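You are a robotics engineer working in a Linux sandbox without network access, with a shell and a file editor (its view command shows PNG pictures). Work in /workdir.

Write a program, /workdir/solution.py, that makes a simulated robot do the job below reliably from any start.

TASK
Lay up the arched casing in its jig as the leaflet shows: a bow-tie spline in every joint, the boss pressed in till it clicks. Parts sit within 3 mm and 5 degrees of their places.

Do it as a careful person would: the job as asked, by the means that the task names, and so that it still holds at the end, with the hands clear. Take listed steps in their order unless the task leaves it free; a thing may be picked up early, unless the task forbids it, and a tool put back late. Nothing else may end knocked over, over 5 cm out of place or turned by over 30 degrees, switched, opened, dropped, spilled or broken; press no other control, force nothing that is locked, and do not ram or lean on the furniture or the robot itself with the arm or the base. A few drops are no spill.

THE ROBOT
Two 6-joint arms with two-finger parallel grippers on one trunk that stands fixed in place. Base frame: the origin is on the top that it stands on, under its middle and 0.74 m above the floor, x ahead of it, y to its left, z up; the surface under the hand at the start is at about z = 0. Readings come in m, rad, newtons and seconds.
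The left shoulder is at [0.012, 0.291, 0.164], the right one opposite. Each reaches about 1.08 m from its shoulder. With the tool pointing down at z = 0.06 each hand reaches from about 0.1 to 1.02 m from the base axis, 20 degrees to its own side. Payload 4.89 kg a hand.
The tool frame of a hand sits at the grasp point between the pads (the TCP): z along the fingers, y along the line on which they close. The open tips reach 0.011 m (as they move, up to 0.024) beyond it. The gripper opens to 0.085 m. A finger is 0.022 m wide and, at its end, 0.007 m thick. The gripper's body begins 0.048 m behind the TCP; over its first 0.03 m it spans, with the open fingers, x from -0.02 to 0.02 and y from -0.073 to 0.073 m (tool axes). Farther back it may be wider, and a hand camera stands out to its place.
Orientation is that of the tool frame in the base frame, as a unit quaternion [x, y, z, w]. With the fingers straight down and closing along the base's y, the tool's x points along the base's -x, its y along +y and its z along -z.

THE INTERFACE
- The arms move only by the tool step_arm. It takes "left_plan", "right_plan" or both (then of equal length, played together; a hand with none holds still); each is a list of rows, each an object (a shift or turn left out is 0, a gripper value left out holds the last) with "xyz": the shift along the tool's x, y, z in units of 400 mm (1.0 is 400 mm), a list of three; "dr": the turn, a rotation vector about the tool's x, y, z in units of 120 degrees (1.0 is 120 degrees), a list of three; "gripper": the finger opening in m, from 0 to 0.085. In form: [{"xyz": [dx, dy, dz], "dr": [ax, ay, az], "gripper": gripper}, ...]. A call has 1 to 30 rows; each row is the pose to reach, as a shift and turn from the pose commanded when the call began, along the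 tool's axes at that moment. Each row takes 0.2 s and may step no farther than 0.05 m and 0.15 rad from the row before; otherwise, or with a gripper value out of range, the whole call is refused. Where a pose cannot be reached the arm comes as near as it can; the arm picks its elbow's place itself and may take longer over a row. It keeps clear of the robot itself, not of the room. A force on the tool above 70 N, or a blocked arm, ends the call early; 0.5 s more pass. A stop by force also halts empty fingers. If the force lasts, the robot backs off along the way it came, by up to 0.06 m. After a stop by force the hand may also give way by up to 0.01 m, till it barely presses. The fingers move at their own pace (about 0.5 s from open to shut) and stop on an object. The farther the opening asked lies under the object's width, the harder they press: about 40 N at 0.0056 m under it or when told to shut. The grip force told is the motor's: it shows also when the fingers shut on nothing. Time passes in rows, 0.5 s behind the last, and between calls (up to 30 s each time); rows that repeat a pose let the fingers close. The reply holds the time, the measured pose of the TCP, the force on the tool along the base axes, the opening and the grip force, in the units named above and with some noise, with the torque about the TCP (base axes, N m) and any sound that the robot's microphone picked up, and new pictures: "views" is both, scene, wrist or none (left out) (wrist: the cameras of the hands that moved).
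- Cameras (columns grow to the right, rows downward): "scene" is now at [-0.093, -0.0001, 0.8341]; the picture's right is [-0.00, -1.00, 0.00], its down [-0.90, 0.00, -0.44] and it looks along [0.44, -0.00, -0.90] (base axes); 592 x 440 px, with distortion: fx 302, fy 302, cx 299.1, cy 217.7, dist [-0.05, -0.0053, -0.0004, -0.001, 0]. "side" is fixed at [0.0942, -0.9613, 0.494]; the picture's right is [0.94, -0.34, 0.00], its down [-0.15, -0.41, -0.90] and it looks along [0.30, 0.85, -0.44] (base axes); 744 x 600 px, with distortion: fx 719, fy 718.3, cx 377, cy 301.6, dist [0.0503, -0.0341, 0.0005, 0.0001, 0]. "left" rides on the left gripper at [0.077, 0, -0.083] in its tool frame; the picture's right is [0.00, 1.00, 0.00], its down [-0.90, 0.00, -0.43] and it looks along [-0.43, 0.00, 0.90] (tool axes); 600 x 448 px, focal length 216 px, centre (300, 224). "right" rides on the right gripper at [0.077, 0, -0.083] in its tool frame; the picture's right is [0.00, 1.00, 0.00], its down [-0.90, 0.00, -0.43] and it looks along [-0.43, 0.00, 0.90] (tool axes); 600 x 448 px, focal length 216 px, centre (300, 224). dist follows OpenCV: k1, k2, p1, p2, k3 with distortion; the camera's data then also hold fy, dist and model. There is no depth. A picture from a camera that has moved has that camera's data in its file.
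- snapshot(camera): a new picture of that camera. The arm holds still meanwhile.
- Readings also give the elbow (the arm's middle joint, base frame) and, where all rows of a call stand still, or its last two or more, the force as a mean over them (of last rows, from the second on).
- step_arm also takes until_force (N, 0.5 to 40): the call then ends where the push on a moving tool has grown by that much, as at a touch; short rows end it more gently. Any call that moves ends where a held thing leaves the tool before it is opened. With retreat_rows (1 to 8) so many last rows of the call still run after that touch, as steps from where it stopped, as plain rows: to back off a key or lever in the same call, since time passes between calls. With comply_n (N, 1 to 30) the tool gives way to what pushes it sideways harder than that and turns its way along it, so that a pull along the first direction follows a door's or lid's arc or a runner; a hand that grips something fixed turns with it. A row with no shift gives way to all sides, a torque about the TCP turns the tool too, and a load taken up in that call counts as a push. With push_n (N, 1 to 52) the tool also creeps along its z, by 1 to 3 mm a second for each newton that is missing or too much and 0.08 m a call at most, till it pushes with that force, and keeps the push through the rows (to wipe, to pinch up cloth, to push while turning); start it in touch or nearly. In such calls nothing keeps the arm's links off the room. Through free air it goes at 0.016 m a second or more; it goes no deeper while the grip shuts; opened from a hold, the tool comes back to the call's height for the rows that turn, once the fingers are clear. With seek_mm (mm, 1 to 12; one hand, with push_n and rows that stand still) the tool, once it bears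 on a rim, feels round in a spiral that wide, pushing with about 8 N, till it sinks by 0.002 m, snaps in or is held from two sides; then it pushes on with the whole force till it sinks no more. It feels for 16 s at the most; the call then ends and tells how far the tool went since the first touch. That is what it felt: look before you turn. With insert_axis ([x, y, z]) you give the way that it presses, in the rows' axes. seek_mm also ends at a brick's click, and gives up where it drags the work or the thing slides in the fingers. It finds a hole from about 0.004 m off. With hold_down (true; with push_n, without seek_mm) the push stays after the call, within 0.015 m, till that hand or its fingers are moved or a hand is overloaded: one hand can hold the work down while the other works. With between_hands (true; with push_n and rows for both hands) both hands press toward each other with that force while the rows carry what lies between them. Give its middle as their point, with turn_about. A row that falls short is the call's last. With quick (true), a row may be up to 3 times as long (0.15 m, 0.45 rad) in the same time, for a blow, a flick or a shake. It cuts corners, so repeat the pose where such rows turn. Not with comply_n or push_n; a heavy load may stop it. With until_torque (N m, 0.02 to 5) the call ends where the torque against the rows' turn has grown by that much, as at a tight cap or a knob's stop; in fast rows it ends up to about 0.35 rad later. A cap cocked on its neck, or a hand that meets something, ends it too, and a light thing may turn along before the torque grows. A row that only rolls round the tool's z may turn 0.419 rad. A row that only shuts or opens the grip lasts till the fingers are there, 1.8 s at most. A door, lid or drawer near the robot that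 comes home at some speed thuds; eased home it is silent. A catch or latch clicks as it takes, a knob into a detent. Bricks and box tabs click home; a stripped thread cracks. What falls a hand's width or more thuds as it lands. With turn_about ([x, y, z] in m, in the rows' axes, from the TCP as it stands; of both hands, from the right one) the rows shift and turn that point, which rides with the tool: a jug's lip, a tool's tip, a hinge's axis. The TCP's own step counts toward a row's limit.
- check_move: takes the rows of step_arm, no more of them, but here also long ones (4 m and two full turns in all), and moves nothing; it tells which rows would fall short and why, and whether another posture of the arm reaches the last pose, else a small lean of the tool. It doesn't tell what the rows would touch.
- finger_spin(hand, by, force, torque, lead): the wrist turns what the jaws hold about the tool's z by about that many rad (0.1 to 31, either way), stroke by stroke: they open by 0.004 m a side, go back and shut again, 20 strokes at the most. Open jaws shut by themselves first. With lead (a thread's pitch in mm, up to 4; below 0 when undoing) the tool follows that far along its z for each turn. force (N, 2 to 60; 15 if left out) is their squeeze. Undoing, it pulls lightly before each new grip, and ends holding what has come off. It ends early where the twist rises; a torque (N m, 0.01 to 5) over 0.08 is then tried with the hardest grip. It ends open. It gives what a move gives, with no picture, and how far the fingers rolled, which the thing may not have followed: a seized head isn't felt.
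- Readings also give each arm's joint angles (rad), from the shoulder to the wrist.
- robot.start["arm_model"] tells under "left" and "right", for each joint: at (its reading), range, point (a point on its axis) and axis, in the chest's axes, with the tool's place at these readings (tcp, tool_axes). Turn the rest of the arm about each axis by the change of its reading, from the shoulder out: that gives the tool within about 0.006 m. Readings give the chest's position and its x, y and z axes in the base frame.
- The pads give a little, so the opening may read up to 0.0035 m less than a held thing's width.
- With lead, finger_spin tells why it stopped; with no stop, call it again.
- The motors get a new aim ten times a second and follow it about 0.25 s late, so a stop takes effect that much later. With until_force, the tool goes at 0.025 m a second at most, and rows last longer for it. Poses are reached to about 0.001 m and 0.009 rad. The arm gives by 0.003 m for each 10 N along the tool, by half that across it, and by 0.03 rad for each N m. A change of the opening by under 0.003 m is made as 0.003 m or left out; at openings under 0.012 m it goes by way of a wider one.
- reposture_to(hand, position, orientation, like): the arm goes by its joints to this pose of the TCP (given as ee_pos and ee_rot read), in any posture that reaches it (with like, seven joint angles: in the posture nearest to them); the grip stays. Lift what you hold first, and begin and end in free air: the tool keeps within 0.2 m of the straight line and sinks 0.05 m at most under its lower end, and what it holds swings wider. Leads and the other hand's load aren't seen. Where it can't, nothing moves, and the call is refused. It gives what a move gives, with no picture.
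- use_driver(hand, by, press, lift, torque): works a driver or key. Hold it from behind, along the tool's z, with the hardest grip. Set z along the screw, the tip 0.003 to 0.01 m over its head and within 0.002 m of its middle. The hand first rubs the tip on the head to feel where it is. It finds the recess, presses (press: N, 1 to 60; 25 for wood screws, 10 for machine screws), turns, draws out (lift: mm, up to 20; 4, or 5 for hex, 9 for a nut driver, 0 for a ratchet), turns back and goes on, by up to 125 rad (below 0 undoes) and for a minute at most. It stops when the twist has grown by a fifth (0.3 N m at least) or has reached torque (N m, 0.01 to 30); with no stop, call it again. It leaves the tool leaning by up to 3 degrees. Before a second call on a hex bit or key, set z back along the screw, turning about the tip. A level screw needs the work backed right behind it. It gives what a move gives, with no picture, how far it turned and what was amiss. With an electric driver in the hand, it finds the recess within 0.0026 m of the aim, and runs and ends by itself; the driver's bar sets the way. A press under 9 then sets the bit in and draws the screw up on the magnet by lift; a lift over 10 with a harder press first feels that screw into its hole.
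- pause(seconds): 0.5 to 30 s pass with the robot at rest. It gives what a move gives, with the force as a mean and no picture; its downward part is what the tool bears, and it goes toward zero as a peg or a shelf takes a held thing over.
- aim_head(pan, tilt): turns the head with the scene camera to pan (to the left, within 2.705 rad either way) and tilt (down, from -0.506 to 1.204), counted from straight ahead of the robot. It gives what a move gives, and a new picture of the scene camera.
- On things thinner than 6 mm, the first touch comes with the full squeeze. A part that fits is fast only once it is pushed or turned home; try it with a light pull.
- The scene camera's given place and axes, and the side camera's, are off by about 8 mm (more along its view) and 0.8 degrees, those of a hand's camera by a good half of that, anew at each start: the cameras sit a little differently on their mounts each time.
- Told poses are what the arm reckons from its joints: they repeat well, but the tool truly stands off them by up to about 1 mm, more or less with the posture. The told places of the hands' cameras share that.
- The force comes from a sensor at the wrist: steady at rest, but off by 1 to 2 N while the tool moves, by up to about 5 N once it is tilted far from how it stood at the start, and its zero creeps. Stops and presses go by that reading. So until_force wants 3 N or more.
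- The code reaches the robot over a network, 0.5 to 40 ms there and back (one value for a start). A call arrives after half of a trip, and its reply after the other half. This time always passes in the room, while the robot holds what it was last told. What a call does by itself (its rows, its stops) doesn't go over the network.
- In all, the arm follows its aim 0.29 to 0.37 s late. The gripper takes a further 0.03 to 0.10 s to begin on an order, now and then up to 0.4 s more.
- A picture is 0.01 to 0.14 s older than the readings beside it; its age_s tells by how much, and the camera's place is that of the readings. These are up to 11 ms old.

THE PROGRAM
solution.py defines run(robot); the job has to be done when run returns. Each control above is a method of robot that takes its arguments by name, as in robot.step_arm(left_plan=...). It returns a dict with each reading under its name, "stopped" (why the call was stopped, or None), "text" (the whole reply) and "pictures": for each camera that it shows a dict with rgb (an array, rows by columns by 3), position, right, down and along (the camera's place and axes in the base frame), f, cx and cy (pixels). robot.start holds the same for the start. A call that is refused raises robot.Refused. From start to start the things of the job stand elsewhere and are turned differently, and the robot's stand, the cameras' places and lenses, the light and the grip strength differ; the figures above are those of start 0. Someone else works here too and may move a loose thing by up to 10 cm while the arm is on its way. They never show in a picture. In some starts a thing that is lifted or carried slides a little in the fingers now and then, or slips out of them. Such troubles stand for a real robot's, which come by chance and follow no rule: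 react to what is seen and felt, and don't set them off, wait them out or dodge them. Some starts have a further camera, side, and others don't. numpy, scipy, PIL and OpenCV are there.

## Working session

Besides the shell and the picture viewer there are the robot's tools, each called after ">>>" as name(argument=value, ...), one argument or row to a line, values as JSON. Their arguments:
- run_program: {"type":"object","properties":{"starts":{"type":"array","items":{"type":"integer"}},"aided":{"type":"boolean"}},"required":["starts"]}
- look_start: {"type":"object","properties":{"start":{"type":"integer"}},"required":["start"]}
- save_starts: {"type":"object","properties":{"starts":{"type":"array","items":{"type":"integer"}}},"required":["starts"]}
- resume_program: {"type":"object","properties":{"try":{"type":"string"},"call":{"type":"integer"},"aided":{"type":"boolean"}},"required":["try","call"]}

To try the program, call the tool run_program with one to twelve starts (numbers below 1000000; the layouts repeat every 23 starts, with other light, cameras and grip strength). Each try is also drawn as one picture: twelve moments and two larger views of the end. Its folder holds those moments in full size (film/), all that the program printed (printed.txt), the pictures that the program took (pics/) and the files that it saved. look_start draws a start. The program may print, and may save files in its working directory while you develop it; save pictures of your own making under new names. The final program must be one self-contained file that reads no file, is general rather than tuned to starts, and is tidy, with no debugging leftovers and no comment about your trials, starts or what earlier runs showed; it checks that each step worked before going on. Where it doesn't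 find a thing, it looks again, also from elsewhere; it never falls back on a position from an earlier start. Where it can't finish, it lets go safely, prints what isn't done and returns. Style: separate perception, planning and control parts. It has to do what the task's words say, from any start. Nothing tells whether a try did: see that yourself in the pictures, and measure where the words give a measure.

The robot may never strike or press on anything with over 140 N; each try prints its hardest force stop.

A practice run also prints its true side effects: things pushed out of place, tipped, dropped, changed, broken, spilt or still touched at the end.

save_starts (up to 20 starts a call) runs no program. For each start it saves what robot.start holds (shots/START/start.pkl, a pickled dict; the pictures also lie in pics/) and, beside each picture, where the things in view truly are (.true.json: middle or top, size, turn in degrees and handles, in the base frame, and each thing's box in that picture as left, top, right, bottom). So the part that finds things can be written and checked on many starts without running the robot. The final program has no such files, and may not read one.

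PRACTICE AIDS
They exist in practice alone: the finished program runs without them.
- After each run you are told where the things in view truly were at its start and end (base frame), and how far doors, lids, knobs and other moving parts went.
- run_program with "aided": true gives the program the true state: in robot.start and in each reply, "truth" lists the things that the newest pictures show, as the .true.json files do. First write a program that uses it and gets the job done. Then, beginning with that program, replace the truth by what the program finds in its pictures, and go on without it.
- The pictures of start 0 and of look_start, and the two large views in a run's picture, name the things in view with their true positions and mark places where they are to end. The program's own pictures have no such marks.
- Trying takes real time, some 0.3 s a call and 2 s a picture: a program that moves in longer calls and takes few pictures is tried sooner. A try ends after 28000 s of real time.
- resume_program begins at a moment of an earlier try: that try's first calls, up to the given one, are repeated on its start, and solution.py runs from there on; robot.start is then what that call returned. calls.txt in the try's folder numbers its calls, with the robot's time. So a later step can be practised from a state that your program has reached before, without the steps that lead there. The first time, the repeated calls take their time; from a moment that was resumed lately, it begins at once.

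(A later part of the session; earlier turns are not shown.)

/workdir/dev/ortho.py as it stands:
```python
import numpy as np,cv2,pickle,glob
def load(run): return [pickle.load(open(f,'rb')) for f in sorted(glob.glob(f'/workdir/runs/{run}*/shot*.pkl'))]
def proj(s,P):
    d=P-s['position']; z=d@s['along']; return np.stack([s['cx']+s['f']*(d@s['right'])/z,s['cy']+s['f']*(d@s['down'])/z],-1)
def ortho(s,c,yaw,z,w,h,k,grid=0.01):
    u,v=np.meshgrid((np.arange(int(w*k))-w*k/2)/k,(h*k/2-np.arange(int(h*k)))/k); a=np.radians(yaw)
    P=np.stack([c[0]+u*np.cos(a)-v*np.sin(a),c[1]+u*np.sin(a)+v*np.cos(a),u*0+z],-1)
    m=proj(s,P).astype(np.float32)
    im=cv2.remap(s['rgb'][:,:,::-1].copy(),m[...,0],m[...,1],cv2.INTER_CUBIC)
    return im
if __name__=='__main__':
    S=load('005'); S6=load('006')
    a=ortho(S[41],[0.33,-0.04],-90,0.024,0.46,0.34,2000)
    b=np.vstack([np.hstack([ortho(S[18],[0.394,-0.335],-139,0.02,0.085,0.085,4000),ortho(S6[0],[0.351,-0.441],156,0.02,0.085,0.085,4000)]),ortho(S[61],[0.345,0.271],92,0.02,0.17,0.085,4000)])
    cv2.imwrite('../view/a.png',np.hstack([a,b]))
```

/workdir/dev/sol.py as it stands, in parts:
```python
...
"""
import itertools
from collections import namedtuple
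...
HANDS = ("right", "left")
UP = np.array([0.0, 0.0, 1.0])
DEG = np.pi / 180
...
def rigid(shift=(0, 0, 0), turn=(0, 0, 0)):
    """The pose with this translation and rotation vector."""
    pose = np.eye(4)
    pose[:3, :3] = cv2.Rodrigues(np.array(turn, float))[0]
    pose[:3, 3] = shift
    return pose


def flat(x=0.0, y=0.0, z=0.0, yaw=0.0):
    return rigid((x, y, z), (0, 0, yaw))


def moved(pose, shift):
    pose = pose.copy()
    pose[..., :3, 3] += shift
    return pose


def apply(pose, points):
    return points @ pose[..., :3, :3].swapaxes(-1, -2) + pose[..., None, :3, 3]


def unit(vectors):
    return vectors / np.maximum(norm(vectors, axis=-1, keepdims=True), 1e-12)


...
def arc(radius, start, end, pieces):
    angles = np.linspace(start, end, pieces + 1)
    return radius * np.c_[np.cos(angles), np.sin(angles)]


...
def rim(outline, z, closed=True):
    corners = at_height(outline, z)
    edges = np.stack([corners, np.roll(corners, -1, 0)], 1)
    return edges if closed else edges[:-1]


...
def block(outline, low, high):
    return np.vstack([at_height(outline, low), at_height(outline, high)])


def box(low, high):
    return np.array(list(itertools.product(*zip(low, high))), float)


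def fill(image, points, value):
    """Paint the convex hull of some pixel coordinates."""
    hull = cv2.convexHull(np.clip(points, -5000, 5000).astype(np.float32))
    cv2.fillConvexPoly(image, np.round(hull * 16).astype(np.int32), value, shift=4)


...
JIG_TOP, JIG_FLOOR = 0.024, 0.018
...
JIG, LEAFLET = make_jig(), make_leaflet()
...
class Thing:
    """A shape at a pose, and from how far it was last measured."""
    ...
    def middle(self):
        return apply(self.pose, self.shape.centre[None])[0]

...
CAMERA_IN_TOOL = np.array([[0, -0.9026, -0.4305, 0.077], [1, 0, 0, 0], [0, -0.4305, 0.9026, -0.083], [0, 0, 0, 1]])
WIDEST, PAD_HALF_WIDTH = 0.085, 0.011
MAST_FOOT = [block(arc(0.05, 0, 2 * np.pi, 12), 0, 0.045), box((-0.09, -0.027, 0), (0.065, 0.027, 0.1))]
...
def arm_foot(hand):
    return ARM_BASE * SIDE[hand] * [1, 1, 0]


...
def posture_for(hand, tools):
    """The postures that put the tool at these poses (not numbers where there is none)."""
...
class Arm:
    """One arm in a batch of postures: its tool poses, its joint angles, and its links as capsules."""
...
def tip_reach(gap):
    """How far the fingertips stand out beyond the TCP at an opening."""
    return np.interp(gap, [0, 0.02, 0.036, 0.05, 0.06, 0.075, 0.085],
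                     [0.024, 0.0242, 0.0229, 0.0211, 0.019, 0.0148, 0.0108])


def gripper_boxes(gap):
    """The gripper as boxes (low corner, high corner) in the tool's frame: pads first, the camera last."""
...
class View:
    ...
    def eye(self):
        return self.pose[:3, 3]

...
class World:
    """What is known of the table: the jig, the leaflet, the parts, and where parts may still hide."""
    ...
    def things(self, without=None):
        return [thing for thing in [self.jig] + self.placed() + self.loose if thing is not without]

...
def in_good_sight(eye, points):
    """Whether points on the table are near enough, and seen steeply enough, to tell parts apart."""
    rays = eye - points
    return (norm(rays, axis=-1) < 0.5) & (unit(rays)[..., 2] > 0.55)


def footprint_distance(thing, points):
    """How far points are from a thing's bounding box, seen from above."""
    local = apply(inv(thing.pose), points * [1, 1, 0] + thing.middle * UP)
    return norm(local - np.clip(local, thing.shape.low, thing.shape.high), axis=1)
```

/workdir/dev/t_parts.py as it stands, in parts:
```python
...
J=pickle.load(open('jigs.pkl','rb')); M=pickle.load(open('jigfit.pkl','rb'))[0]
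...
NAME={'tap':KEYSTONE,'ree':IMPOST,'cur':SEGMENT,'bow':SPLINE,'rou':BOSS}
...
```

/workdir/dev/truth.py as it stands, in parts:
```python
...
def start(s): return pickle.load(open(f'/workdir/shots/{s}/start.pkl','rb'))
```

```bash
cd /workdir/src; cat > 50_plan.py <<'E'
# ======================================================================================================
# Planning: free space, paths, viewpoints, and ways to pick a part up and put it down
# ======================================================================================================

PARKED = np.array([-2.85, 0.36, 0.32, 0.0, np.pi / 2, 0.0])
ROBOT_MARGIN = 0.04
STANDOFF = 0.06
RELEASE = 0.003
OWN_PAIRS = np.array([(a, b) for a in range(4, 12) for b in range(3)] + [(8, 3), (9, 3)]).T
MAST_LINK, MAST_RADIUS = np.array([[-0.08, 0, 0.1], [-0.13, 0, 0.85]]), 0.04


def segment_distance(a, b):
    """Least distances between line segments, given as arrays that end in (2 ends, 3 coordinates)."""
    u, v, w = a[..., 1, :] - a[..., 0, :], b[..., 1, :] - b[..., 0, :], a[..., 0, :] - b[..., 0, :]
    uu, uv, vv, uw, vw = ((p * q).sum(-1) for p, q in ((u, u), (u, v), (v, v), (u, w), (v, w)))
    s = np.clip((uv * vw - vv * uw) / np.maximum(uu * vv - uv ** 2, 1e-12), 0, 1)
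    t = np.clip((uv * s + vw) / np.maximum(vv, 1e-12), 0, 1)
    s = np.clip((uv * t - uw) / np.maximum(uu, 1e-12), 0, 1)
    return norm(w + s[..., None] * u - t[..., None] * v, axis=-1)


def surface_points(low, high, spacing):
    """Points spread over the faces of a box."""
    axes = [np.linspace(a, b, int(abs(b - a) / spacing) + 2) for a, b in zip(low, high)]
    points = np.stack(np.meshgrid(*axes), -1).reshape(-1, 3)
    return points[(np.isclose(points, low) | np.isclose(points, high)).any(1)]


@functools.lru_cache(maxsize=None)
def gripper_points(gap, spacing):
    points = []
    for k, corners in enumerate(gripper_boxes(gap)):
        margin = 0 if k < 4 else 0.003
        points.append(surface_points(corners.min(0) - margin, corners.max(0) + margin, spacing * (1 + min(k // 2, 2))))
    return np.vstack(points)


class HeightMap:
    """How high things stand over each cell of the table and its surroundings."""
    CORNER, EXTENT = np.array([-0.6, -1.1]), np.array([1.7, 2.2])

    def __init__(self, cell, heights=None):
        self.cell = cell
        self.heights = np.zeros((self.EXTENT / cell).astype(int)[::-1], np.float32) if heights is None else heights

    def add(self, corners, margin=0.0):
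        outline = (corners[:, None, :2] + arc(margin, 0, 2 * np.pi, 8)).reshape(-1, 2)
        cells = (outline - self.CORNER) / self.cell
        left, top = np.maximum(cells.min(0).astype(int) - 1, 0)
        right, bottom = np.maximum(cells.max(0).astype(int) + 2, 0)
        region = self.heights[top:bottom, left:right]
        if region.size:
            patch = np.zeros_like(region)
            fill(patch, cells - (left, top), float(corners[:, 2].max() + margin))
            np.maximum(region, patch, out=region)

    def widened(self, margin, least):
        factor = round(0.005 / self.cell)
        heights = cv2.dilate(self.heights, np.ones((factor, factor), np.uint8))[::factor, ::factor]
        disc = cv2.getStructuringElement(cv2.MORPH_ELLIPSE, (2 * round(margin / 0.005) + 1,) * 2)
        return HeightMap(0.005, np.maximum(cv2.dilate(heights, disc) + 0.7 * margin, least))

    def clears(self, points):
        """For each batch of points, whether all of them are above the map."""
        cells = np.nan_to_num((points[..., :2] - self.CORNER) / self.cell + 0.5).astype(int)
        cells = np.clip(cells, 0, np.array(self.heights.shape[::-1]) - 1)
        return (points[..., 2] > self.heights[cells[..., 1], cells[..., 0]] + 0.001).all(-1)


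class Space:
    """Where one arm may go while the other stands still.

    target: a part that the fingers may come close to; away: a part to leave out because it is carried.
    """

    def __init__(self, world, hand, target=None, away=None, other_posture=PARKED):
        self.hand = hand
        self.other = Arm(HANDS[hand == "right"], other_posture)
        self.tight = HeightMap(0.001)
        self.tight.heights += 0.12
        fill(self.tight.heights, (widened_table(world.table) - HeightMap.CORNER) / 0.001, 0.0)
        self.tight.add(box((world.table[:, 0].max() + 0.05, -1.1, 0), (1.1, 1.1, 0.6)))
        for thing in world.things(away):
            for corners in thing.blocks:
                self.tight.add(corners, 0.003 if thing in world.loose and thing is not target else 0)
        for corners in world.strays:
            self.tight.add(corners)
        for corners in MAST_FOOT + [block(arm_foot(h)[:2] + arc(0.076, 0, 2 * np.pi, 16), 0, 0.06) for h in HANDS]:
            self.tight.add(corners, 0.005)
        depth, height = LEAFLET.corners[1, 1:]
        for share in np.linspace(0, 0.95, 20):
            step = box((LEAFLET.low[0], share * depth, 0), (*LEAFLET.high[:2], (share + 0.05) * height))
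            self.tight.add(apply(world.leaflet.pose, step), 0.008)
        self.wide, self.for_links = self.tight.widened(0.02, 0.036), self.tight.widened(0.055, 0.05)

    def robot_room(self, arm):
        """By how much each posture keeps more than the controller's margin from the robot itself."""
        a, b = OWN_PAIRS
        own = segment_distance(arm.links[:, a], arm.links[:, b]) - Arm.RADII[a] - Arm.RADII[b]
        fixed, radii = np.vstack([self.other.links[0, :4], MAST_LINK[None]]), np.r_[Arm.RADII[:4], MAST_RADIUS]
        if abs(self.other.joints[0, 0] - PARKED[0]) > 0.01:
            fixed, radii = np.vstack([fixed, self.other.links[0, 4:]]), np.r_[radii, Arm.RADII[4:]]
        foreign = segment_distance(arm.links[:, 2:, None], fixed) - Arm.RADII[2:, None] - radii
        return np.minimum(own.min(1), foreign.min((1, 2))) - ROBOT_MARGIN

    def room(self, postures, gap, roomy=False, load=None):
        """The room to the robot itself at each posture; -1 if out of reach or too near something else."""
        arm = Arm(self.hand, postures, gap)
        room = np.where(arm.reachable, self.robot_room(arm), -1)
        links = arm.links[:, 2:7, :1] + np.linspace(0, 1, 7)[:, None] * np.diff(arm.links[:, 2:7], axis=2)
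        room[~self.for_links.clears(links.reshape(len(room), -1, 3) - 0.015 * UP)] = -1
        points = gripper_points(round(gap, 4), 0.012 if roomy else 0.004)
        points = points if load is None else np.vstack([points, load])
        left = np.flatnonzero(room > -0.02)
        room[left[~(self.wide if roomy else self.tight).clears(apply(arm.tools[left], points))]] = -1
        return room

    def room_along(self, tools, ways, gap):
        """The least room on the straight ways out from some tool poses."""
        room = np.ones(len(tools))
        for share in (0, 1, 0.15, 0.35, 0.65):
            left = np.flatnonzero(room > -0.02)
            if len(left):
                postures = posture_for(self.hand, moved(tools[left], share * STANDOFF * ways[left]))
                room[left] = np.minimum(room[left], self.room(postures, gap))
        return room

    def path(self, start, end, gap, load=None):
        """Tool poses that lead from one posture to another, by the simplest free way; None if there is none."""
        ends = Arm(self.hand, [start, end], gap)
        allowed = min(0.0, self.robot_room(ends).min() - 0.003)
        for stops in self._detours(start, end):
            postures = self._sampled([start, *stops, end])
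            if postures is None:
                continue
            tools = Arm(self.hand, postures).tools
            near = (norm(apply(tools, np.eye(3)[:1] * 0.1)[:, None, 0] - apply(ends.tools, np.eye(3)[:1] * 0.1)[:, 0],
                         axis=2) < 0.07).any(1)
            if near.all() or (self.room(postures[~near], gap, True, load) > 0.004).all():
                if (self.room(postures[near][1:], gap, False, load) > allowed).all():
                    return list(tools[2::2])
        return None

    def _sampled(self, stops):
        """Postures through the stops, two to a row of the controller."""
        postures = [stops[0][None]]
        for a, b in zip(stops, stops[1:]):
            arm = Arm(self.hand, np.linspace(a, b, 13))
            if not arm.reachable[1:].all():
                return None
            steps = inv(arm.tools[:-1]) @ arm.tools[1:]
            turns = np.arccos(np.clip((np.trace(steps, axis1=1, axis2=2) - 2) / 2, -1, 1))
            rows = np.ceil(12 * max(norm(steps[:, :3, 3], axis=1).max() / 0.045, turns.max() / 0.135,
                                    np.abs(np.diff(arm.joints, axis=0)).max() / 0.2, 1e-3))
            postures.append(np.linspace(a, b, 2 * int(rows) + 1)[1:])
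        return np.vstack(postures)

    @staticmethod
    def _detours(start, end):
        def lifted(posture, height, reach=None):
            return np.r_[posture[0], reach or posture[1], max(posture[2], height), posture[3:]]

        yield []
        for height in (0.11, 0.15, 0.22, 0.3, 0.4):
            yield [lifted(start, height), lifted(end, height)]
            for reach in (0.36, 0.5):
                yield [lifted(start, height, reach), lifted(end, height, reach)]
                yield [lifted(start, height), lifted(start, height, reach), lifted(end, height, reach), lifted(end, height)]
        random = np.random.default_rng(0)
        for spread in np.linspace(0.3, 1.2, 120):
            scale = spread * np.array([0.3, 0.1, 0.1, 0.4, 0.4, 0.3])
            yield [posture + scale * (random.normal(size=6) + [0, 0, 1.2, 0, 0, 0]) for posture in (start, end)]


def widened_table(table):
    return table + 0.08 * unit(table - table.mean(0))


def aimed(target, yaw, tilt, distance):
    """The tool pose whose camera sees a point from a distance, above the fingers in its picture."""
    tool = flat(yaw=yaw) @ rigid(turn=(0, np.pi + tilt, 0))
    sight = tool[:3, :3] @ [-np.sin(0.2), 0, np.cos(0.2)]
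    return moved(tool, target - distance * sight - tool[:3, :3] @ CAMERA_IN_TOOL[:3, 3])


def viewpoints(space, targets, distances, tilts):
    """The free postures, and their tool poses, from which the hand's camera sees one of the targets."""
    tools = np.array([aimed(target, yaw, tilt, distance) for target in targets for distance in distances
                      for tilt in tilts for yaw in np.arange(12) * np.pi / 6])
    postures = posture_for(space.hand, tools)
    free = space.room(postures, WIDEST, True) > 0.01
    return postures[free], tools[free]


def calibration_postures(space, jig):
    """Postures that show the jig from two distances, with the hand turned as many ways as it can be."""
    chosen = []
    targets = apply(jig.pose, np.array([[x, 0.06, JIG_TOP] for x in (-0.08, 0, 0.08)]))
    for k, roll in enumerate((-2.6, -1.3, 0.0, 1.3, 2.6)):
        postures, tools = viewpoints(space, targets, [(0.19, 0.29)[k % 2]], [0, -0.3])
        if len(postures):
            off_centre = norm(apply(tools, CAMERA_IN_TOOL[None, :3, 3])[:, 0, :2] - jig.middle[:2], axis=1)
            chosen.append(postures[np.argmin(np.abs(postures[:, 5] - roll) + 5 * off_centre)])
    return chosen


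def search_views(space, world):
    """Postures for the next look for missing parts, best first, each with its worth and the spots it shows."""
    weights = world.doubt / world.doubt.sum()
    random = np.random.default_rng(len(world.loose))
    targets = world.spots[random.choice(len(weights), 14, p=weights)]
    samples = world.spots[random.choice(len(weights), 250, p=weights)]
    postures, tools = viewpoints(space, targets, [0.3], [0, 0.5, -0.5])

    def shown(posture, tool, spots):
        camera = tool @ CAMERA_IN_TOOL
        local = apply(inv(camera), spots)
        rays = np.stack([spots, np.broadcast_to(camera[:3, 3], spots.shape)], 1)
        links = np.vstack([Arm(space.hand, posture).links[0, :3], space.other.links[0, :3]])
        framed = (np.abs(local[:, 0]) < 1.15 * local[:, 2]) & (np.abs(local[:, 1] + 0.35 * local[:, 2]) < 0.45 * local[:, 2])
        return framed & in_good_sight(camera[:3, 3], spots) & (segment_distance(rays[:, None], links) > 0.1).all(1)

    worth = np.array([shown(posture, tool, samples).mean() for posture, tool in zip(postures, tools)])
    return [(worth[k], postures[k], shown(postures[k], tools[k], world.spots)) for k in np.argsort(-worth)[:5]]


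# A way to move a part: the tool's pose in the part's frame, where the part goes, and the fingers' openings.
Carry = namedtuple("Carry", "cost hand hold goal width opening")
TILTS = np.array([0, 10, -10, 20, -20, 30, -30, 38, -38, 45, -45, 52, -52, 60, -60]) * DEG
TIGHTEST = -0.006


def way_out(tools):
    """The direction in which the tool leaves a part: between straight up and back along itself."""
    return unit(UP - tools[..., :3, 2])


def holds(part, upright, floor):
    """All the ways to take a part so that the fingertips clear the table now, and a floor once it stands as upright.

    Yields each grip with the tool's poses in the part's frame and their leans from the vertical.
    """
    for grip in part.shape.grips:
        closing = np.array([np.cos(grip.angle), np.sin(grip.angle), 0])
        if max(abs(pose[2, :3] @ closing) for pose in (part.pose, upright)) > 0.2:
            continue
        down = unit(closing * (part.pose[2, :3] @ closing) - part.pose[2, :3])
        tools, leans = [], []
        for y, tilt in itertools.product((closing, -closing), TILTS):
            z = np.cos(tilt) * down + np.sin(tilt) * np.cross(y, down)
            x = np.cross(y, z)
            sink = [-pose[2, :3] @ z for pose in (part.pose, upright)]
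            if min(sink) < 0.45:
                continue
            depth = min((pose[2] @ np.r_[grip.centre, 1] - PAD_HALF_WIDTH * abs(pose[2, :3] @ x) - level) / rate
                        for pose, level, rate in zip((part.pose, upright), (lowest_point(part) + 0.003, floor), sink))
            if depth > -0.0045:
                tool = np.eye(4)
                tool[:3] = np.c_[x, y, z, grip.centre + (min(depth, 0.01) - tip_reach(grip.width)) * z]
                tools.append(tool)
                leans.append(np.arccos(min(*sink, 1)))
        if tools:
            yield grip, np.array(tools), np.array(leans)


def lowest_point(thing):
    return np.vstack(thing.blocks)[:, 2].min()


def picks(space, part, upright, floor):
    """The holds that the arm can reach, as carries without a goal yet."""
    found = []
    for grip, tools, leans in holds(part, upright, floor):
        at = part.pose @ tools
        for spare, penalty in ((0.013, 0), (0.006, 1)):
            opening = min(grip.width + spare, WIDEST)
            room = space.room_along(at, way_out(at), opening)
            found += [Carry(grip.cost + penalty + 6 * lean + squeeze_cost(r), space.hand, tool, None, grip.width, opening)
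                      for tool, lean, r in zip(tools, leans, room) if r > TIGHTEST]
            tools, leans, at = (values[room <= TIGHTEST] for values in (tools, leans, at))
    return sorted(found, key=lambda carry: carry.cost)


def squeeze_cost(room):
    return 400 * max(0.0, 0.008 - room)


def with_goals(space, carries, goals, goal_costs):
    """The carries that can end at one of the goals, cheapest first."""
    found = []
    for carry in carries:
        tools = goals @ carry.hold
        room = space.room_along(tools, way_out(tools), carry.width + RELEASE)
        reach = norm(tools[:, :3, 3] - arm_foot(space.hand), axis=1)
        found += [carry._replace(cost=carry.cost + cost + squeeze_cost(r) + 10 * max(0, far - 0.7), goal=goal)
                  for goal, cost, r, far in zip(goals, goal_costs, room, reach) if r > TIGHTEST]
    return sorted(found, key=lambda carry: carry.cost)


def carries_to_slot(world, hand, part, slot):
    """Ways for a hand to take a part straight to its place in the jig."""
    place = world.jig.pose @ slot.pose
    floor = place[2, 3] + part.shape.sunk + 0.0025
    if part.pose[2, 2] < 0.95:
        return []
    options = picks(Space(world, hand, target=part), part, place, floor)[:16]
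    goals = np.array([place @ flat(yaw=turn) for turn in part.shape.turns])
    return with_goals(Space(world, hand, away=part), options, goals, np.zeros(len(goals))) if options else []


def free_spots(world, part):
    """Bare places on the table with room round them for a part and the fingers, handiest first."""
    spots = world.spots[world.bare]
    room = np.min([footprint_distance(thing, spots) for thing in world.things(part) + [world.leaflet]]
                  + [norm(spots - corners.mean(0) * [1, 1, 0], axis=1) - 0.03 for corners in world.strays]
                  + [norm(spots, axis=1) - 0.14, [cv2.pointPolygonTest(world.table, tuple(s[:2]), True) for s in spots]], 0)
    room -= part.shape.radius
    reach = np.min([norm(spots - arm_foot(hand), axis=1) for hand in HANDS], 0)
    cost = 8 * norm(spots - part.middle, axis=1) + 60 * np.maximum(0, 0.05 - room) + 40 * np.maximum(0, 0.33 - reach)
    cost[(room < 0.015) | (reach < 0.2)] = np.inf
    chosen = []
    while len(chosen) < 14 and np.isfinite(cost.min(initial=np.inf)):
        best = cost.argmin()
        chosen.append((spots[best], cost[best]))
        cost[norm(spots - spots[best], axis=1) < 0.05] = np.inf
    return chosen


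def staging_goals(world, part):
    """Upright poses for a part at the free spots, and what each costs."""
    spots = free_spots(world, part)
    yaws = np.arange(12) * np.pi / 6
    goals = [flat(spot[0], spot[1], 0, yaw) for spot, _ in spots for yaw in yaws]
    return np.array(goals).reshape(-1, 4, 4), np.repeat([cost for _, cost in spots], len(yaws))


def carries_to_table(world, hand, part):
    """Ways for a hand to stand a part upright on a free spot of the table."""
    options = picks(Space(world, hand, target=part), part, np.eye(4), 0.003)[:8]
    goals, costs = staging_goals(world, part)
    return with_goals(Space(world, hand, away=part), options, goals, costs) if options and len(goals) else []


E
sed -i 's/^import itertools/import functools\nimport itertools/' 10_shapes.py
cd /workdir; cat src/[1-8]*.py > dev/sol.py; cd dev; cat > t_plan.py <<'E'
from t_parts import *
import sys
def world_of(s):
    jig,L,l=J[s]; jy=(jig-(l-L))[1,3]; jx=(jig-(l-L))[0,3]
    tb=np.float32([[-.095,jy-.6],[.77,jy-.6],[.77,jy+.6],[-.095,jy+.6]])
    W=World(tb,Thing(JIG,flat(jx,jy,0,-90*DEG)),Thing(LEAFLET,L)); W.bare[:]=True
    for t in truth.things(s):
        sh=NAME.get(t['name'][:3])
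        if sh: W.loose.append(Thing(sh,flat(*t['centre'][:2],0,t['yaw']*DEG)@flat(0,-sh.centre[1])))
    return W
def lean(T): return int(np.degrees(np.arccos(min(1,-T[2,2]))).round())
if __name__=='__main__':
  for s in map(int,sys.argv[1:]):
    W=world_of(s); t0=time.time(); out=[]; cur={h:PARKED for h in HANDS}
    def paths(p,c):
        sp=Space(W,c.hand,target=p); a=p.pose@c.hold; b=c.goal@c.hold; A,B=(posture_for(c.hand,moved(T,STANDOFF*way_out(T))) for T in (a,b))
        p1=sp.path(cur[c.hand],A,c.opening); p2=Space(W,c.hand,away=p).path(A,B,c.width,apply(inv(c.hold),p.shape.corners))
        for h in HANDS: cur[h]=PARKED
        cur[c.hand]=B
        return ('' if p1 else '!P1')+('' if p2 else '!P2')
    for slot in W.slots:
        for k in range(3):
            ps=[p for p in W.loose if p.shape is slot.shape]
            opts=sorted([(c.cost,i,c,p) for i,p in enumerate(ps) for h in HANDS for c in carries_to_slot(W,h,p,slot)[:1]],key=lambda o:o[0])
            if opts:
                _,_,c,p=opts[0]; out.append(f"{slot.shape.name[:3]}{c.hand[0]}{lean(c.goal@c.hold)}:{c.cost:.0f}"+paths(p,c)); W.loose.remove(p); p.pose=c.goal; slot.part=p; break
            opts=sorted([(c.cost,i,c,p) for i,p in enumerate(ps) for h in HANDS for c in carries_to_table(W,h,p)[:1]],key=lambda o:o[0])
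            if not opts:
                p=ps[0]; out.append(f"<<NO {slot.name} {p.middle[:2].round(2)}>>"); W.loose.remove(p); p.pose=W.jig.pose@slot.pose; slot.part=p; break
            _,_,c,p=opts[0]; out.append(f"[F{c.hand[0]}{lean(c.goal@c.hold)}:{c.cost:.0f}{paths(p,c)}]"); p.pose=c.goal
        else: out.append(f'<<LOOP {slot.name}>>'); W.loose.remove(p); p.pose=W.jig.pose@slot.pose; slot.part=p
    print(s,round(time.time()-t0),' '.join(out),flush=True)
E
(OMP_NUM_THREADS=1 python t_plan.py 0 1 2 3 4 5 6 7 8 9 10 11 > /tmp/a.txt 2>&1 &  OMP_NUM_THREADS=1 python t_plan.py 12 13 14 15 16 17 18 19 20 21 22 > /tmp/b.txt 2>&1; wait); cat /tmp/a.txt /tmp/b.txt
```

```text
0 8 keyr0:0 impr0:0 impl10:1 segr0:0 segl0:0 segr0:0 segr20:2 spll0:0 spll0:0 splr0:0 splr0:0 splr0:0 spll10:1 bosr0:0
1 8 keyl0:0!P1 impr10:1 impr0:0 segr0:0 segr0:0 segr0:0 segr10:1 splr0:0 splr0:0 spll0:0!P1 splr0:0 splr0:1 spll10:3!P1 bosr20:2
2 8 keyr0:0!P1 impr0:0 impr0:0 segr0:0 segr0:0 segl0:0 <<NO segment 4 [0.19 0.45]>> splr0:0!P1 splr0:0 splr0:0 splr0:0 spll0:1 spll10:2 bosr0:0!P1
3 10 keyl0:0 impr0:0!P1 impr0:0 segr0:0 segr0:0 segl0:0 segl20:4 splr0:0!P1 splr0:0 spll0:0 splr0:0!P1 splr0:0 spll0:0 bosr0:0!P1
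4 9 keyr0:0 impr10:1 impr0:0 segr0:0 segr0:0 segl0:0!P1 segr0:0 splr0:0 splr0:0 spll0:0!P1 spll0:1 splr10:1 [Fr30:5] splr0:0 bosl0:0!P1
5 8 keyr0:0 impl10:2 impr20:2 segr0:0 segl0:0 segl0:0 segr30:9 spll0:0 splr0:0 splr0:0 splr0:0 splr0:1 splr10:1 bosr0:0
6 10 keyr0:0!P1 impr0:0 impr0:0 segr0:0 segl0:0 segr0:1!P1 segr0:4 splr0:0 splr0:0 splr0:0 spll0:0 splr0:1!P1 [Fr20:5] splr0:0 bosr0:0
7 9 keyr0:0!P1 impr0:0 impl0:0 segr0:0!P1 segr0:0 segl0:0 segl10:1 splr0:0!P1 splr0:0 splr0:0 splr0:1 splr0:0 spll10:1 bosr10:1!P1
8 7 keyr0:0 impl0:0 impr0:0 segr0:0 segl0:0 segl0:2 segr30:5 splr0:0 splr0:0 splr0:0 splr0:0 spll0:0 spll10:5 bosr0:0
9 10 keyr0:0!P1 impl0:0 impr0:0!P1 segr0:0 segl0:0 segl10:1 segr20:11!P1 splr0:0 spll0:0 splr0:0!P1 spll0:0 spll0:1 splr10:2!P1 bosr0:0
10 9 keyr0:0!P1 impr0:0 impl0:0 segr0:0!P1 segl0:0 segl0:0 segl0:3 splr0:0!P1 splr0:0 splr0:0 splr0:0 spll0:0 spll10:2 bosl0:0
11 8 keyr0:0 impr0:0 impr0:0 segr0:0 segr0:0 segl0:0 segr30:4 splr0:0 spll0:0 splr0:0 splr0:0 splr0:1 [Fr20:5] splr0:0 bosl20:2
12 8 keyl0:2 impr0:0 impr0:0 segr0:0 segl0:0 segl0:1 segr0:2 spll0:0 splr0:0 splr0:0 splr0:0 splr10:1 splr10:2 bosr0:0
13 9 keyr0:0 impr0:0 impl10:1!P1 segr0:0 segr0:0 segr0:0 segr0:0 splr0:0 splr0:0 spll0:0!P1 splr0:0 splr10:1 spll10:5!P1 bosr20:2
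14 10 keyr0:2!P1 impl0:0 impr0:0!P1 segr0:0 segl0:0 segr10:1!P1 segl10:1 splr0:0!P1 splr0:0 spll0:0 spll0:0 splr0:0!P1 splr0:0 bosr0:0
15 9 keyl0:0 impr0:0 impr0:0 segr0:0 segr0:0 segl0:0 segl0:0 splr0:0 spll0:0 splr0:0 splr0:0 [Fr20:5] splr0:0 [Fr52:8] splr0:0 bosr0:0
16 9 keyr0:0!P1 impr0:0 impr0:0 segr0:0 segl0:0 segr0:0!P1 segr30:3 splr0:0 splr0:0 spll0:0 splr0:0!P1 splr10:1 spll10:2 bosr0:0!P1
17 8 keyr0:0 impr0:0 impr0:0 segr0:0 segl0:0 segr10:2 segr30:7 splr0:0 splr0:0 spll0:0 splr0:0 splr0:0 spll10:2!P1 bosl10:1
18 8 keyr0:0 impr10:1 impr0:0 segr0:0 segr0:0 segr0:0 segr0:0 splr0:0 splr0:0 splr0:0 spll0:0!P1 spll0:0 spll10:1 bosr20:2
19 7 keyr0:0 impr0:0 impr30:3 segl0:0 segr0:0 segl0:0 segr0:3 spll0:0 splr0:0 splr0:0 splr0:1 spll10:1 <<NO spline 6 [ 0.17 -0.15]>> bosl20:2
20 10 keyr0:0!P1 impr0:0 impr0:0 segr0:0 segr0:0 segl0:0 segr0:0!P1 splr0:0 splr0:0 splr0:0 splr0:0 splr0:0 splr0:0 bosl0:0
21 9 keyr0:0 impr0:0 impr0:0 segl0:0 segr0:0 segr0:0 segr20:6 spll0:0 splr0:0 splr0:0 splr0:0 [Fr30:5] splr0:0 [Fr38:6] splr0:0 bosr0:0
22 9 keyr0:0!P1 impl0:0 impl30:5 segl0:0 segl10:1 segr0:5!P1 segl10:5 splr0:0!P1 splr0:0 spll0:0 splr0:0!P1 spll0:0 splr0:1!P1 bosr0:0
```

```bash
cd /workdir; sed -i 's/links = arm.links\[:, 2:7, :1\] + np.linspace(0, 1, 7)/links = arm.links[:, 2:7, :1] + np.linspace(0.25, 1, 6)/' src/50_plan.py; cat src/[1-8]*.py > dev/sol.py; cd dev; cat > t2.py <<'E'
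from t_plan import *
for s in range(23):
    W=world_of(s); d=[(round(float(footprint_distance(W.jig,np.vstack(p.blocks)).min())*1000),p.shape.name[:3]) for p in W.loose]
    e=[min(round(float(footprint_distance(q,apply(p.pose,rim(np.array(cv2.convexHull(p.shape.corners[:,:2].astype(np.float32))[:,0]),0)[:,0])).min())*1000) for q in W.loose if q is not p) for p in W.loose]
    print(s,W.jig.pose[:2,3].round(3),sorted(d)[:3],sorted(e)[:3])
W=world_of(19)
for p in W.loose: print(p.shape.name,p.middle.round(3),np.degrees(np.arctan2(p.pose[1,0],p.pose[0,0])).round())
a=cv2.resize(truth.start(19)['pictures']['scene']['rgb'][120:400,150:500,::-1],None,fx=2.5,fy=2.5,interpolation=cv2.INTER_CUBIC)
b=cv2.resize(truth.start(2)['pictures']['side']['rgb'][120:400,200:550,::-1] if 'side' in truth.start(2)['pictures'] else a*0,a.shape[1::-1],interpolation=cv2.INTER_CUBIC)
cv2.imwrite('../view/a.png',np.hstack([a,b]))
E
python t2.py
```

```text
0 [ 0.258 -0.032] [(30, 'seg'), (36, 'spl'), (49, 'imp')] [24, 29, 29]
1 [ 0.261 -0.132] [(43, 'seg'), (49, 'spl'), (55, 'seg')] [28, 28, 38]
2 [0.258 0.07 ] [(15, 'bos'), (43, 'spl'), (47, 'seg')] [22, 23, 47]
3 [0.26  0.067] [(16, 'seg'), (24, 'spl'), (31, 'spl')] [20, 20, 29]
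4 [ 0.253 -0.128] [(17, 'key'), (18, 'bos'), (34, 'seg')] [34, 35, 35]
5 [ 0.259 -0.032] [(5, 'seg'), (9, 'spl'), (20, 'spl')] [28, 28, 35]
6 [0.257 0.071] [(2, 'spl'), (16, 'spl'), (25, 'seg')] [26, 26, 26]
7 [0.257 0.068] [(30, 'imp'), (35, 'seg'), (64, 'spl')] [32, 32, 33]
8 [0.256 0.017] [(0, 'spl'), (43, 'spl'), (44, 'seg')] [30, 30, 30]
9 [0.254 0.077] [(16, 'seg'), (21, 'spl'), (36, 'seg')] [38, 44, 45]
10 [0.253 0.07 ] [(33, 'spl'), (51, 'spl'), (57, 'spl')] [28, 29, 32]
11 [ 0.257 -0.032] [(15, 'seg'), (39, 'spl'), (65, 'spl')] [39, 39, 42]
12 [ 0.261 -0.03 ] [(11, 'key'), (37, 'seg'), (40, 'spl')] [37, 38, 38]
13 [ 0.259 -0.078] [(31, 'key'), (34, 'seg'), (59, 'spl')] [19, 19, 21]
14 [0.258 0.073] [(3, 'spl'), (24, 'spl'), (39, 'seg')] [31, 31, 44]
15 [0.26  0.021] [(1, 'spl'), (33, 'seg'), (35, 'key')] [19, 19, 25]
16 [0.26  0.075] [(26, 'seg'), (52, 'spl'), (60, 'seg')] [31, 35, 43]
17 [0.257 0.023] [(50, 'spl'), (52, 'key'), (53, 'seg')] [18, 25, 26]
18 [ 0.261 -0.128] [(31, 'spl'), (32, 'spl'), (46, 'seg')] [28, 29, 33]
19 [ 0.25  -0.032] [(0, 'seg'), (0, 'spl'), (19, 'spl')] [43, 45, 56]
20 [0.259 0.068] [(24, 'spl'), (26, 'spl'), (32, 'seg')] [26, 26, 33]
21 [ 0.254 -0.025] [(34, 'seg'), (47, 'seg'), (74, 'spl')] [25, 25, 29]
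22 [0.207 0.124] [(21, 'seg'), (44, 'spl'), (53, 'seg')] [33, 33, 39]
keystone [ 0.358 -0.349  0.015] -20.0
impost [ 0.163 -0.549  0.011] 113.0
impost [ 0.555 -0.425  0.011] 1.0
segment [0.149 0.064 0.011] 102.0
segment [0.286 0.355 0.011] 68.0
segment [0.556 0.308 0.011] -122.0
segment [0.419 0.438 0.011] -80.0
spline [ 0.204 -0.431  0.012] 13.0
spline [ 0.197 -0.281  0.012] 13.0
spline [ 0.464 -0.426  0.012] 148.0
spline [ 0.338 -0.544  0.012] -79.0
spline [ 0.172 -0.152  0.012] -152.0
spline [ 0.309 -0.454  0.012] -2.0
boss [-0.003 -0.316  0.01 ] -175.0
```

View /workdir/view/a.png

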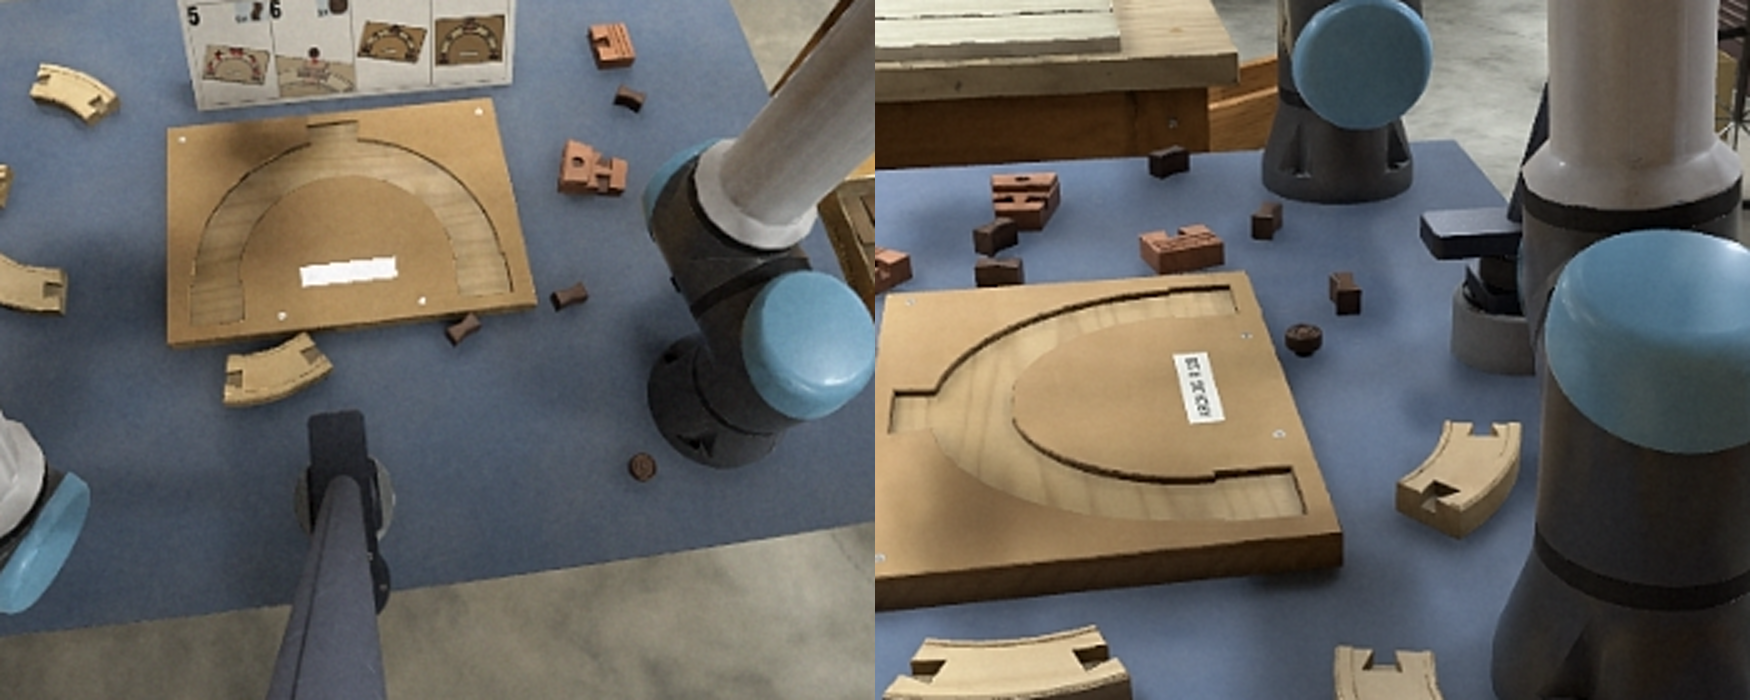

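```bash
cd /workdir; python - <<'E'
import pickle
P=pickle.load(open('runs/006_start0/probe.pkl','rb'))
print(set(p[-1][:70] for p in P if 'fall short: row' not in p[-1])); print(P[0][-1])
L=pickle.load(open('runs/007_start0/log.pkl','rb')); print(L[0][3])
E
cat runs/007_start0/printed.txt | head -20; head -20 runs/007_start0/calls.txt; python -c "
import pickle
s=pickle.load(open('/workdir/shots/0/start.pkl','rb')); print(s.keys()); print(s['text'])"; cat runs/007_start0/pics/012_right.json
```

```text
set()
right hand would fall short: row 8 (row 8: the arm would meet the robot's body; short by 0.177 m and 0.0 rad; no clear posture reaches the last pose from here)
{'right_ee_pos': [0.3501, -0.0999, 0.1], 'right_ee_rot': [0.002, 1.0, -0.001, 0.0], 'right_ft_force': [0.0, 0.2, -0.7], 'right_wrist_torque': [-0.02, 0.0, 0.0], 'right_finger_gap': 0.0851, 'right_gripper_force': 0.2, 'right_joint angles': [0.52, 0.016, 0.0, 2.236, 2.25, 1.571, 0.522], 'right_elbow': [0.062, -0.4111, 0.5889], "right joints allow a turn about the tool's z of": [2.443, -3.491]}
l [0.6398 0.0595 0.3497] err [-0.2 -0.5 -0.3] [ 0.   -0.11  0.  ] F [-0.7, -0.8, -0.1] gap 0.0851 t 1.3
l [0.4491 0.5498 0.3491] err [-0.9 -0.2 -0.9] [-0.23 -0.23  0.  ] F [-0.4, -1.0, 0.0] gap 0.0851 t 4.3
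r [ 0.4496 -0.4506  0.2998] err [-0.4 -0.6 -0.2] [ 0.   -0.11  0.11] F [0.7, 1.0, -0.5] gap 0.0851 t 5.3
r [ 0.3    -0.1001  0.2005] err [ 0.  -0.1  0.5] [-0.16 -0.01 -0.1 ] F [0.3, 0.1, 0.0] gap 0.0851 t 19.9
r [ 0.2198 -0.03    0.1001] err [-0.2  0.   0.1] [ 0.01  0.17 -0.11] F [-0.3, 1.7, -0.3] gap 0.0851 t 22.5
r [ 0.1503 -0.1198  0.1008] err [0.3 0.2 0.8] [ 0.41  0.09 -0.39] F [-0.5, 1.2, -1.4] gap 0.0851 t 24.1
r [ 0.4002 -0.2001  0.1502] err [ 0.2 -0.1  0.2] [ 0.    0.23 -0.34] F [0.4, 0.9, -0.9] gap 0.0851 t 28.3
r [ 0.3502 -0.0998  0.1001] err [0.2 0.2 0.1] [-0.23  0.   -0.23] F [0.1, 0.1, -0.6] gap 0.0851 t 54.4
1 1.3 s step_arm
2 4.3 s step_arm
3 5.3 s step_arm
4 7.9 s aim_head
5 9.5 s aim_head
6 12.6 s aim_head
7 14.2 s aim_head
8 16.8 s aim_head
9 16.8 s snapshot
10 19.9 s step_arm
11 19.9 s snapshot
12 22.5 s step_arm
13 22.5 s snapshot
14 24.1 s step_arm
15 24.1 s snapshot
16 28.3 s step_arm
17 30.4 s step_arm
18 30.4 s snapshot
19 33.4 s step_arm
20 33.4 s snapshot
dict_keys(['stopped', 'text', 'clock', 'left_ee_pos', 'left_ee_rot', 'left_ft_force', 'left_wrist_torque', 'left_finger_gap', 'left_gripper_force', 'left_joint angles', 'left_elbow', 'right_ee_pos', 'right_ee_rot', 'right_ft_force', 'right_wrist_torque', 'right_finger_gap', 'right_gripper_force', 'right_joint angles', 'right_elbow', 'chest position', 'chest axes', 'head pan, tilt', 'pictures', 'arm_model'])
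clock: 0.0
left_ee_pos: [0.6447, 0.0601, 0.2477]
left_ee_rot: [0.0, 1.0, 0.0, 0.0]
left_ft_force: [0.0, 0.0, 0.0]
left_wrist_torque: [0.0, 0.0, 0.0]
left_finger_gap: 0.0851
left_gripper_force: 0.0
left_joint angles: [0.356, 0.452, 0.0, 1.264, 1.717, 1.571, 0.356]
left_elbow: [0.231, 0.349, 0.5461]
right_ee_pos: [0.4528, -0.3867, 0.3119]
right_ee_rot: [-0.001, 1.0, -0.002, 0.001]
right_ft_force: [0.0, 0.0, 0.0]
right_wrist_torque: [0.0, 0.0, 0.0]
right_finger_gap: 0.0851
right_gripper_force: 0.1
right_joint angles: [-0.262, -0.29, 0.0, 1.906, 1.618, 1.573, -0.262]
right_elbow: [-0.0551, -0.3819, 0.571]
chest position: [0.0, 0.0, 0.1638]
chest axes: [[1.0, 0.0004, 0.0], [-0.0004, 1.0, 0.0], [0.0, 0.0, 1.0]]
head pan, tilt: [0.0, 1.11]
{"position": [0.313, -0.1757, 0.2842], "right": [-0.9853, -0.1709, 0.0009], "down": [-0.1539, 0.8899, 0.4294], "along": [-0.0742, 0.4229, -0.9031], "f": 215.8, "cx": 300.0, "cy": 224.0, "age_s": 0.023}
```

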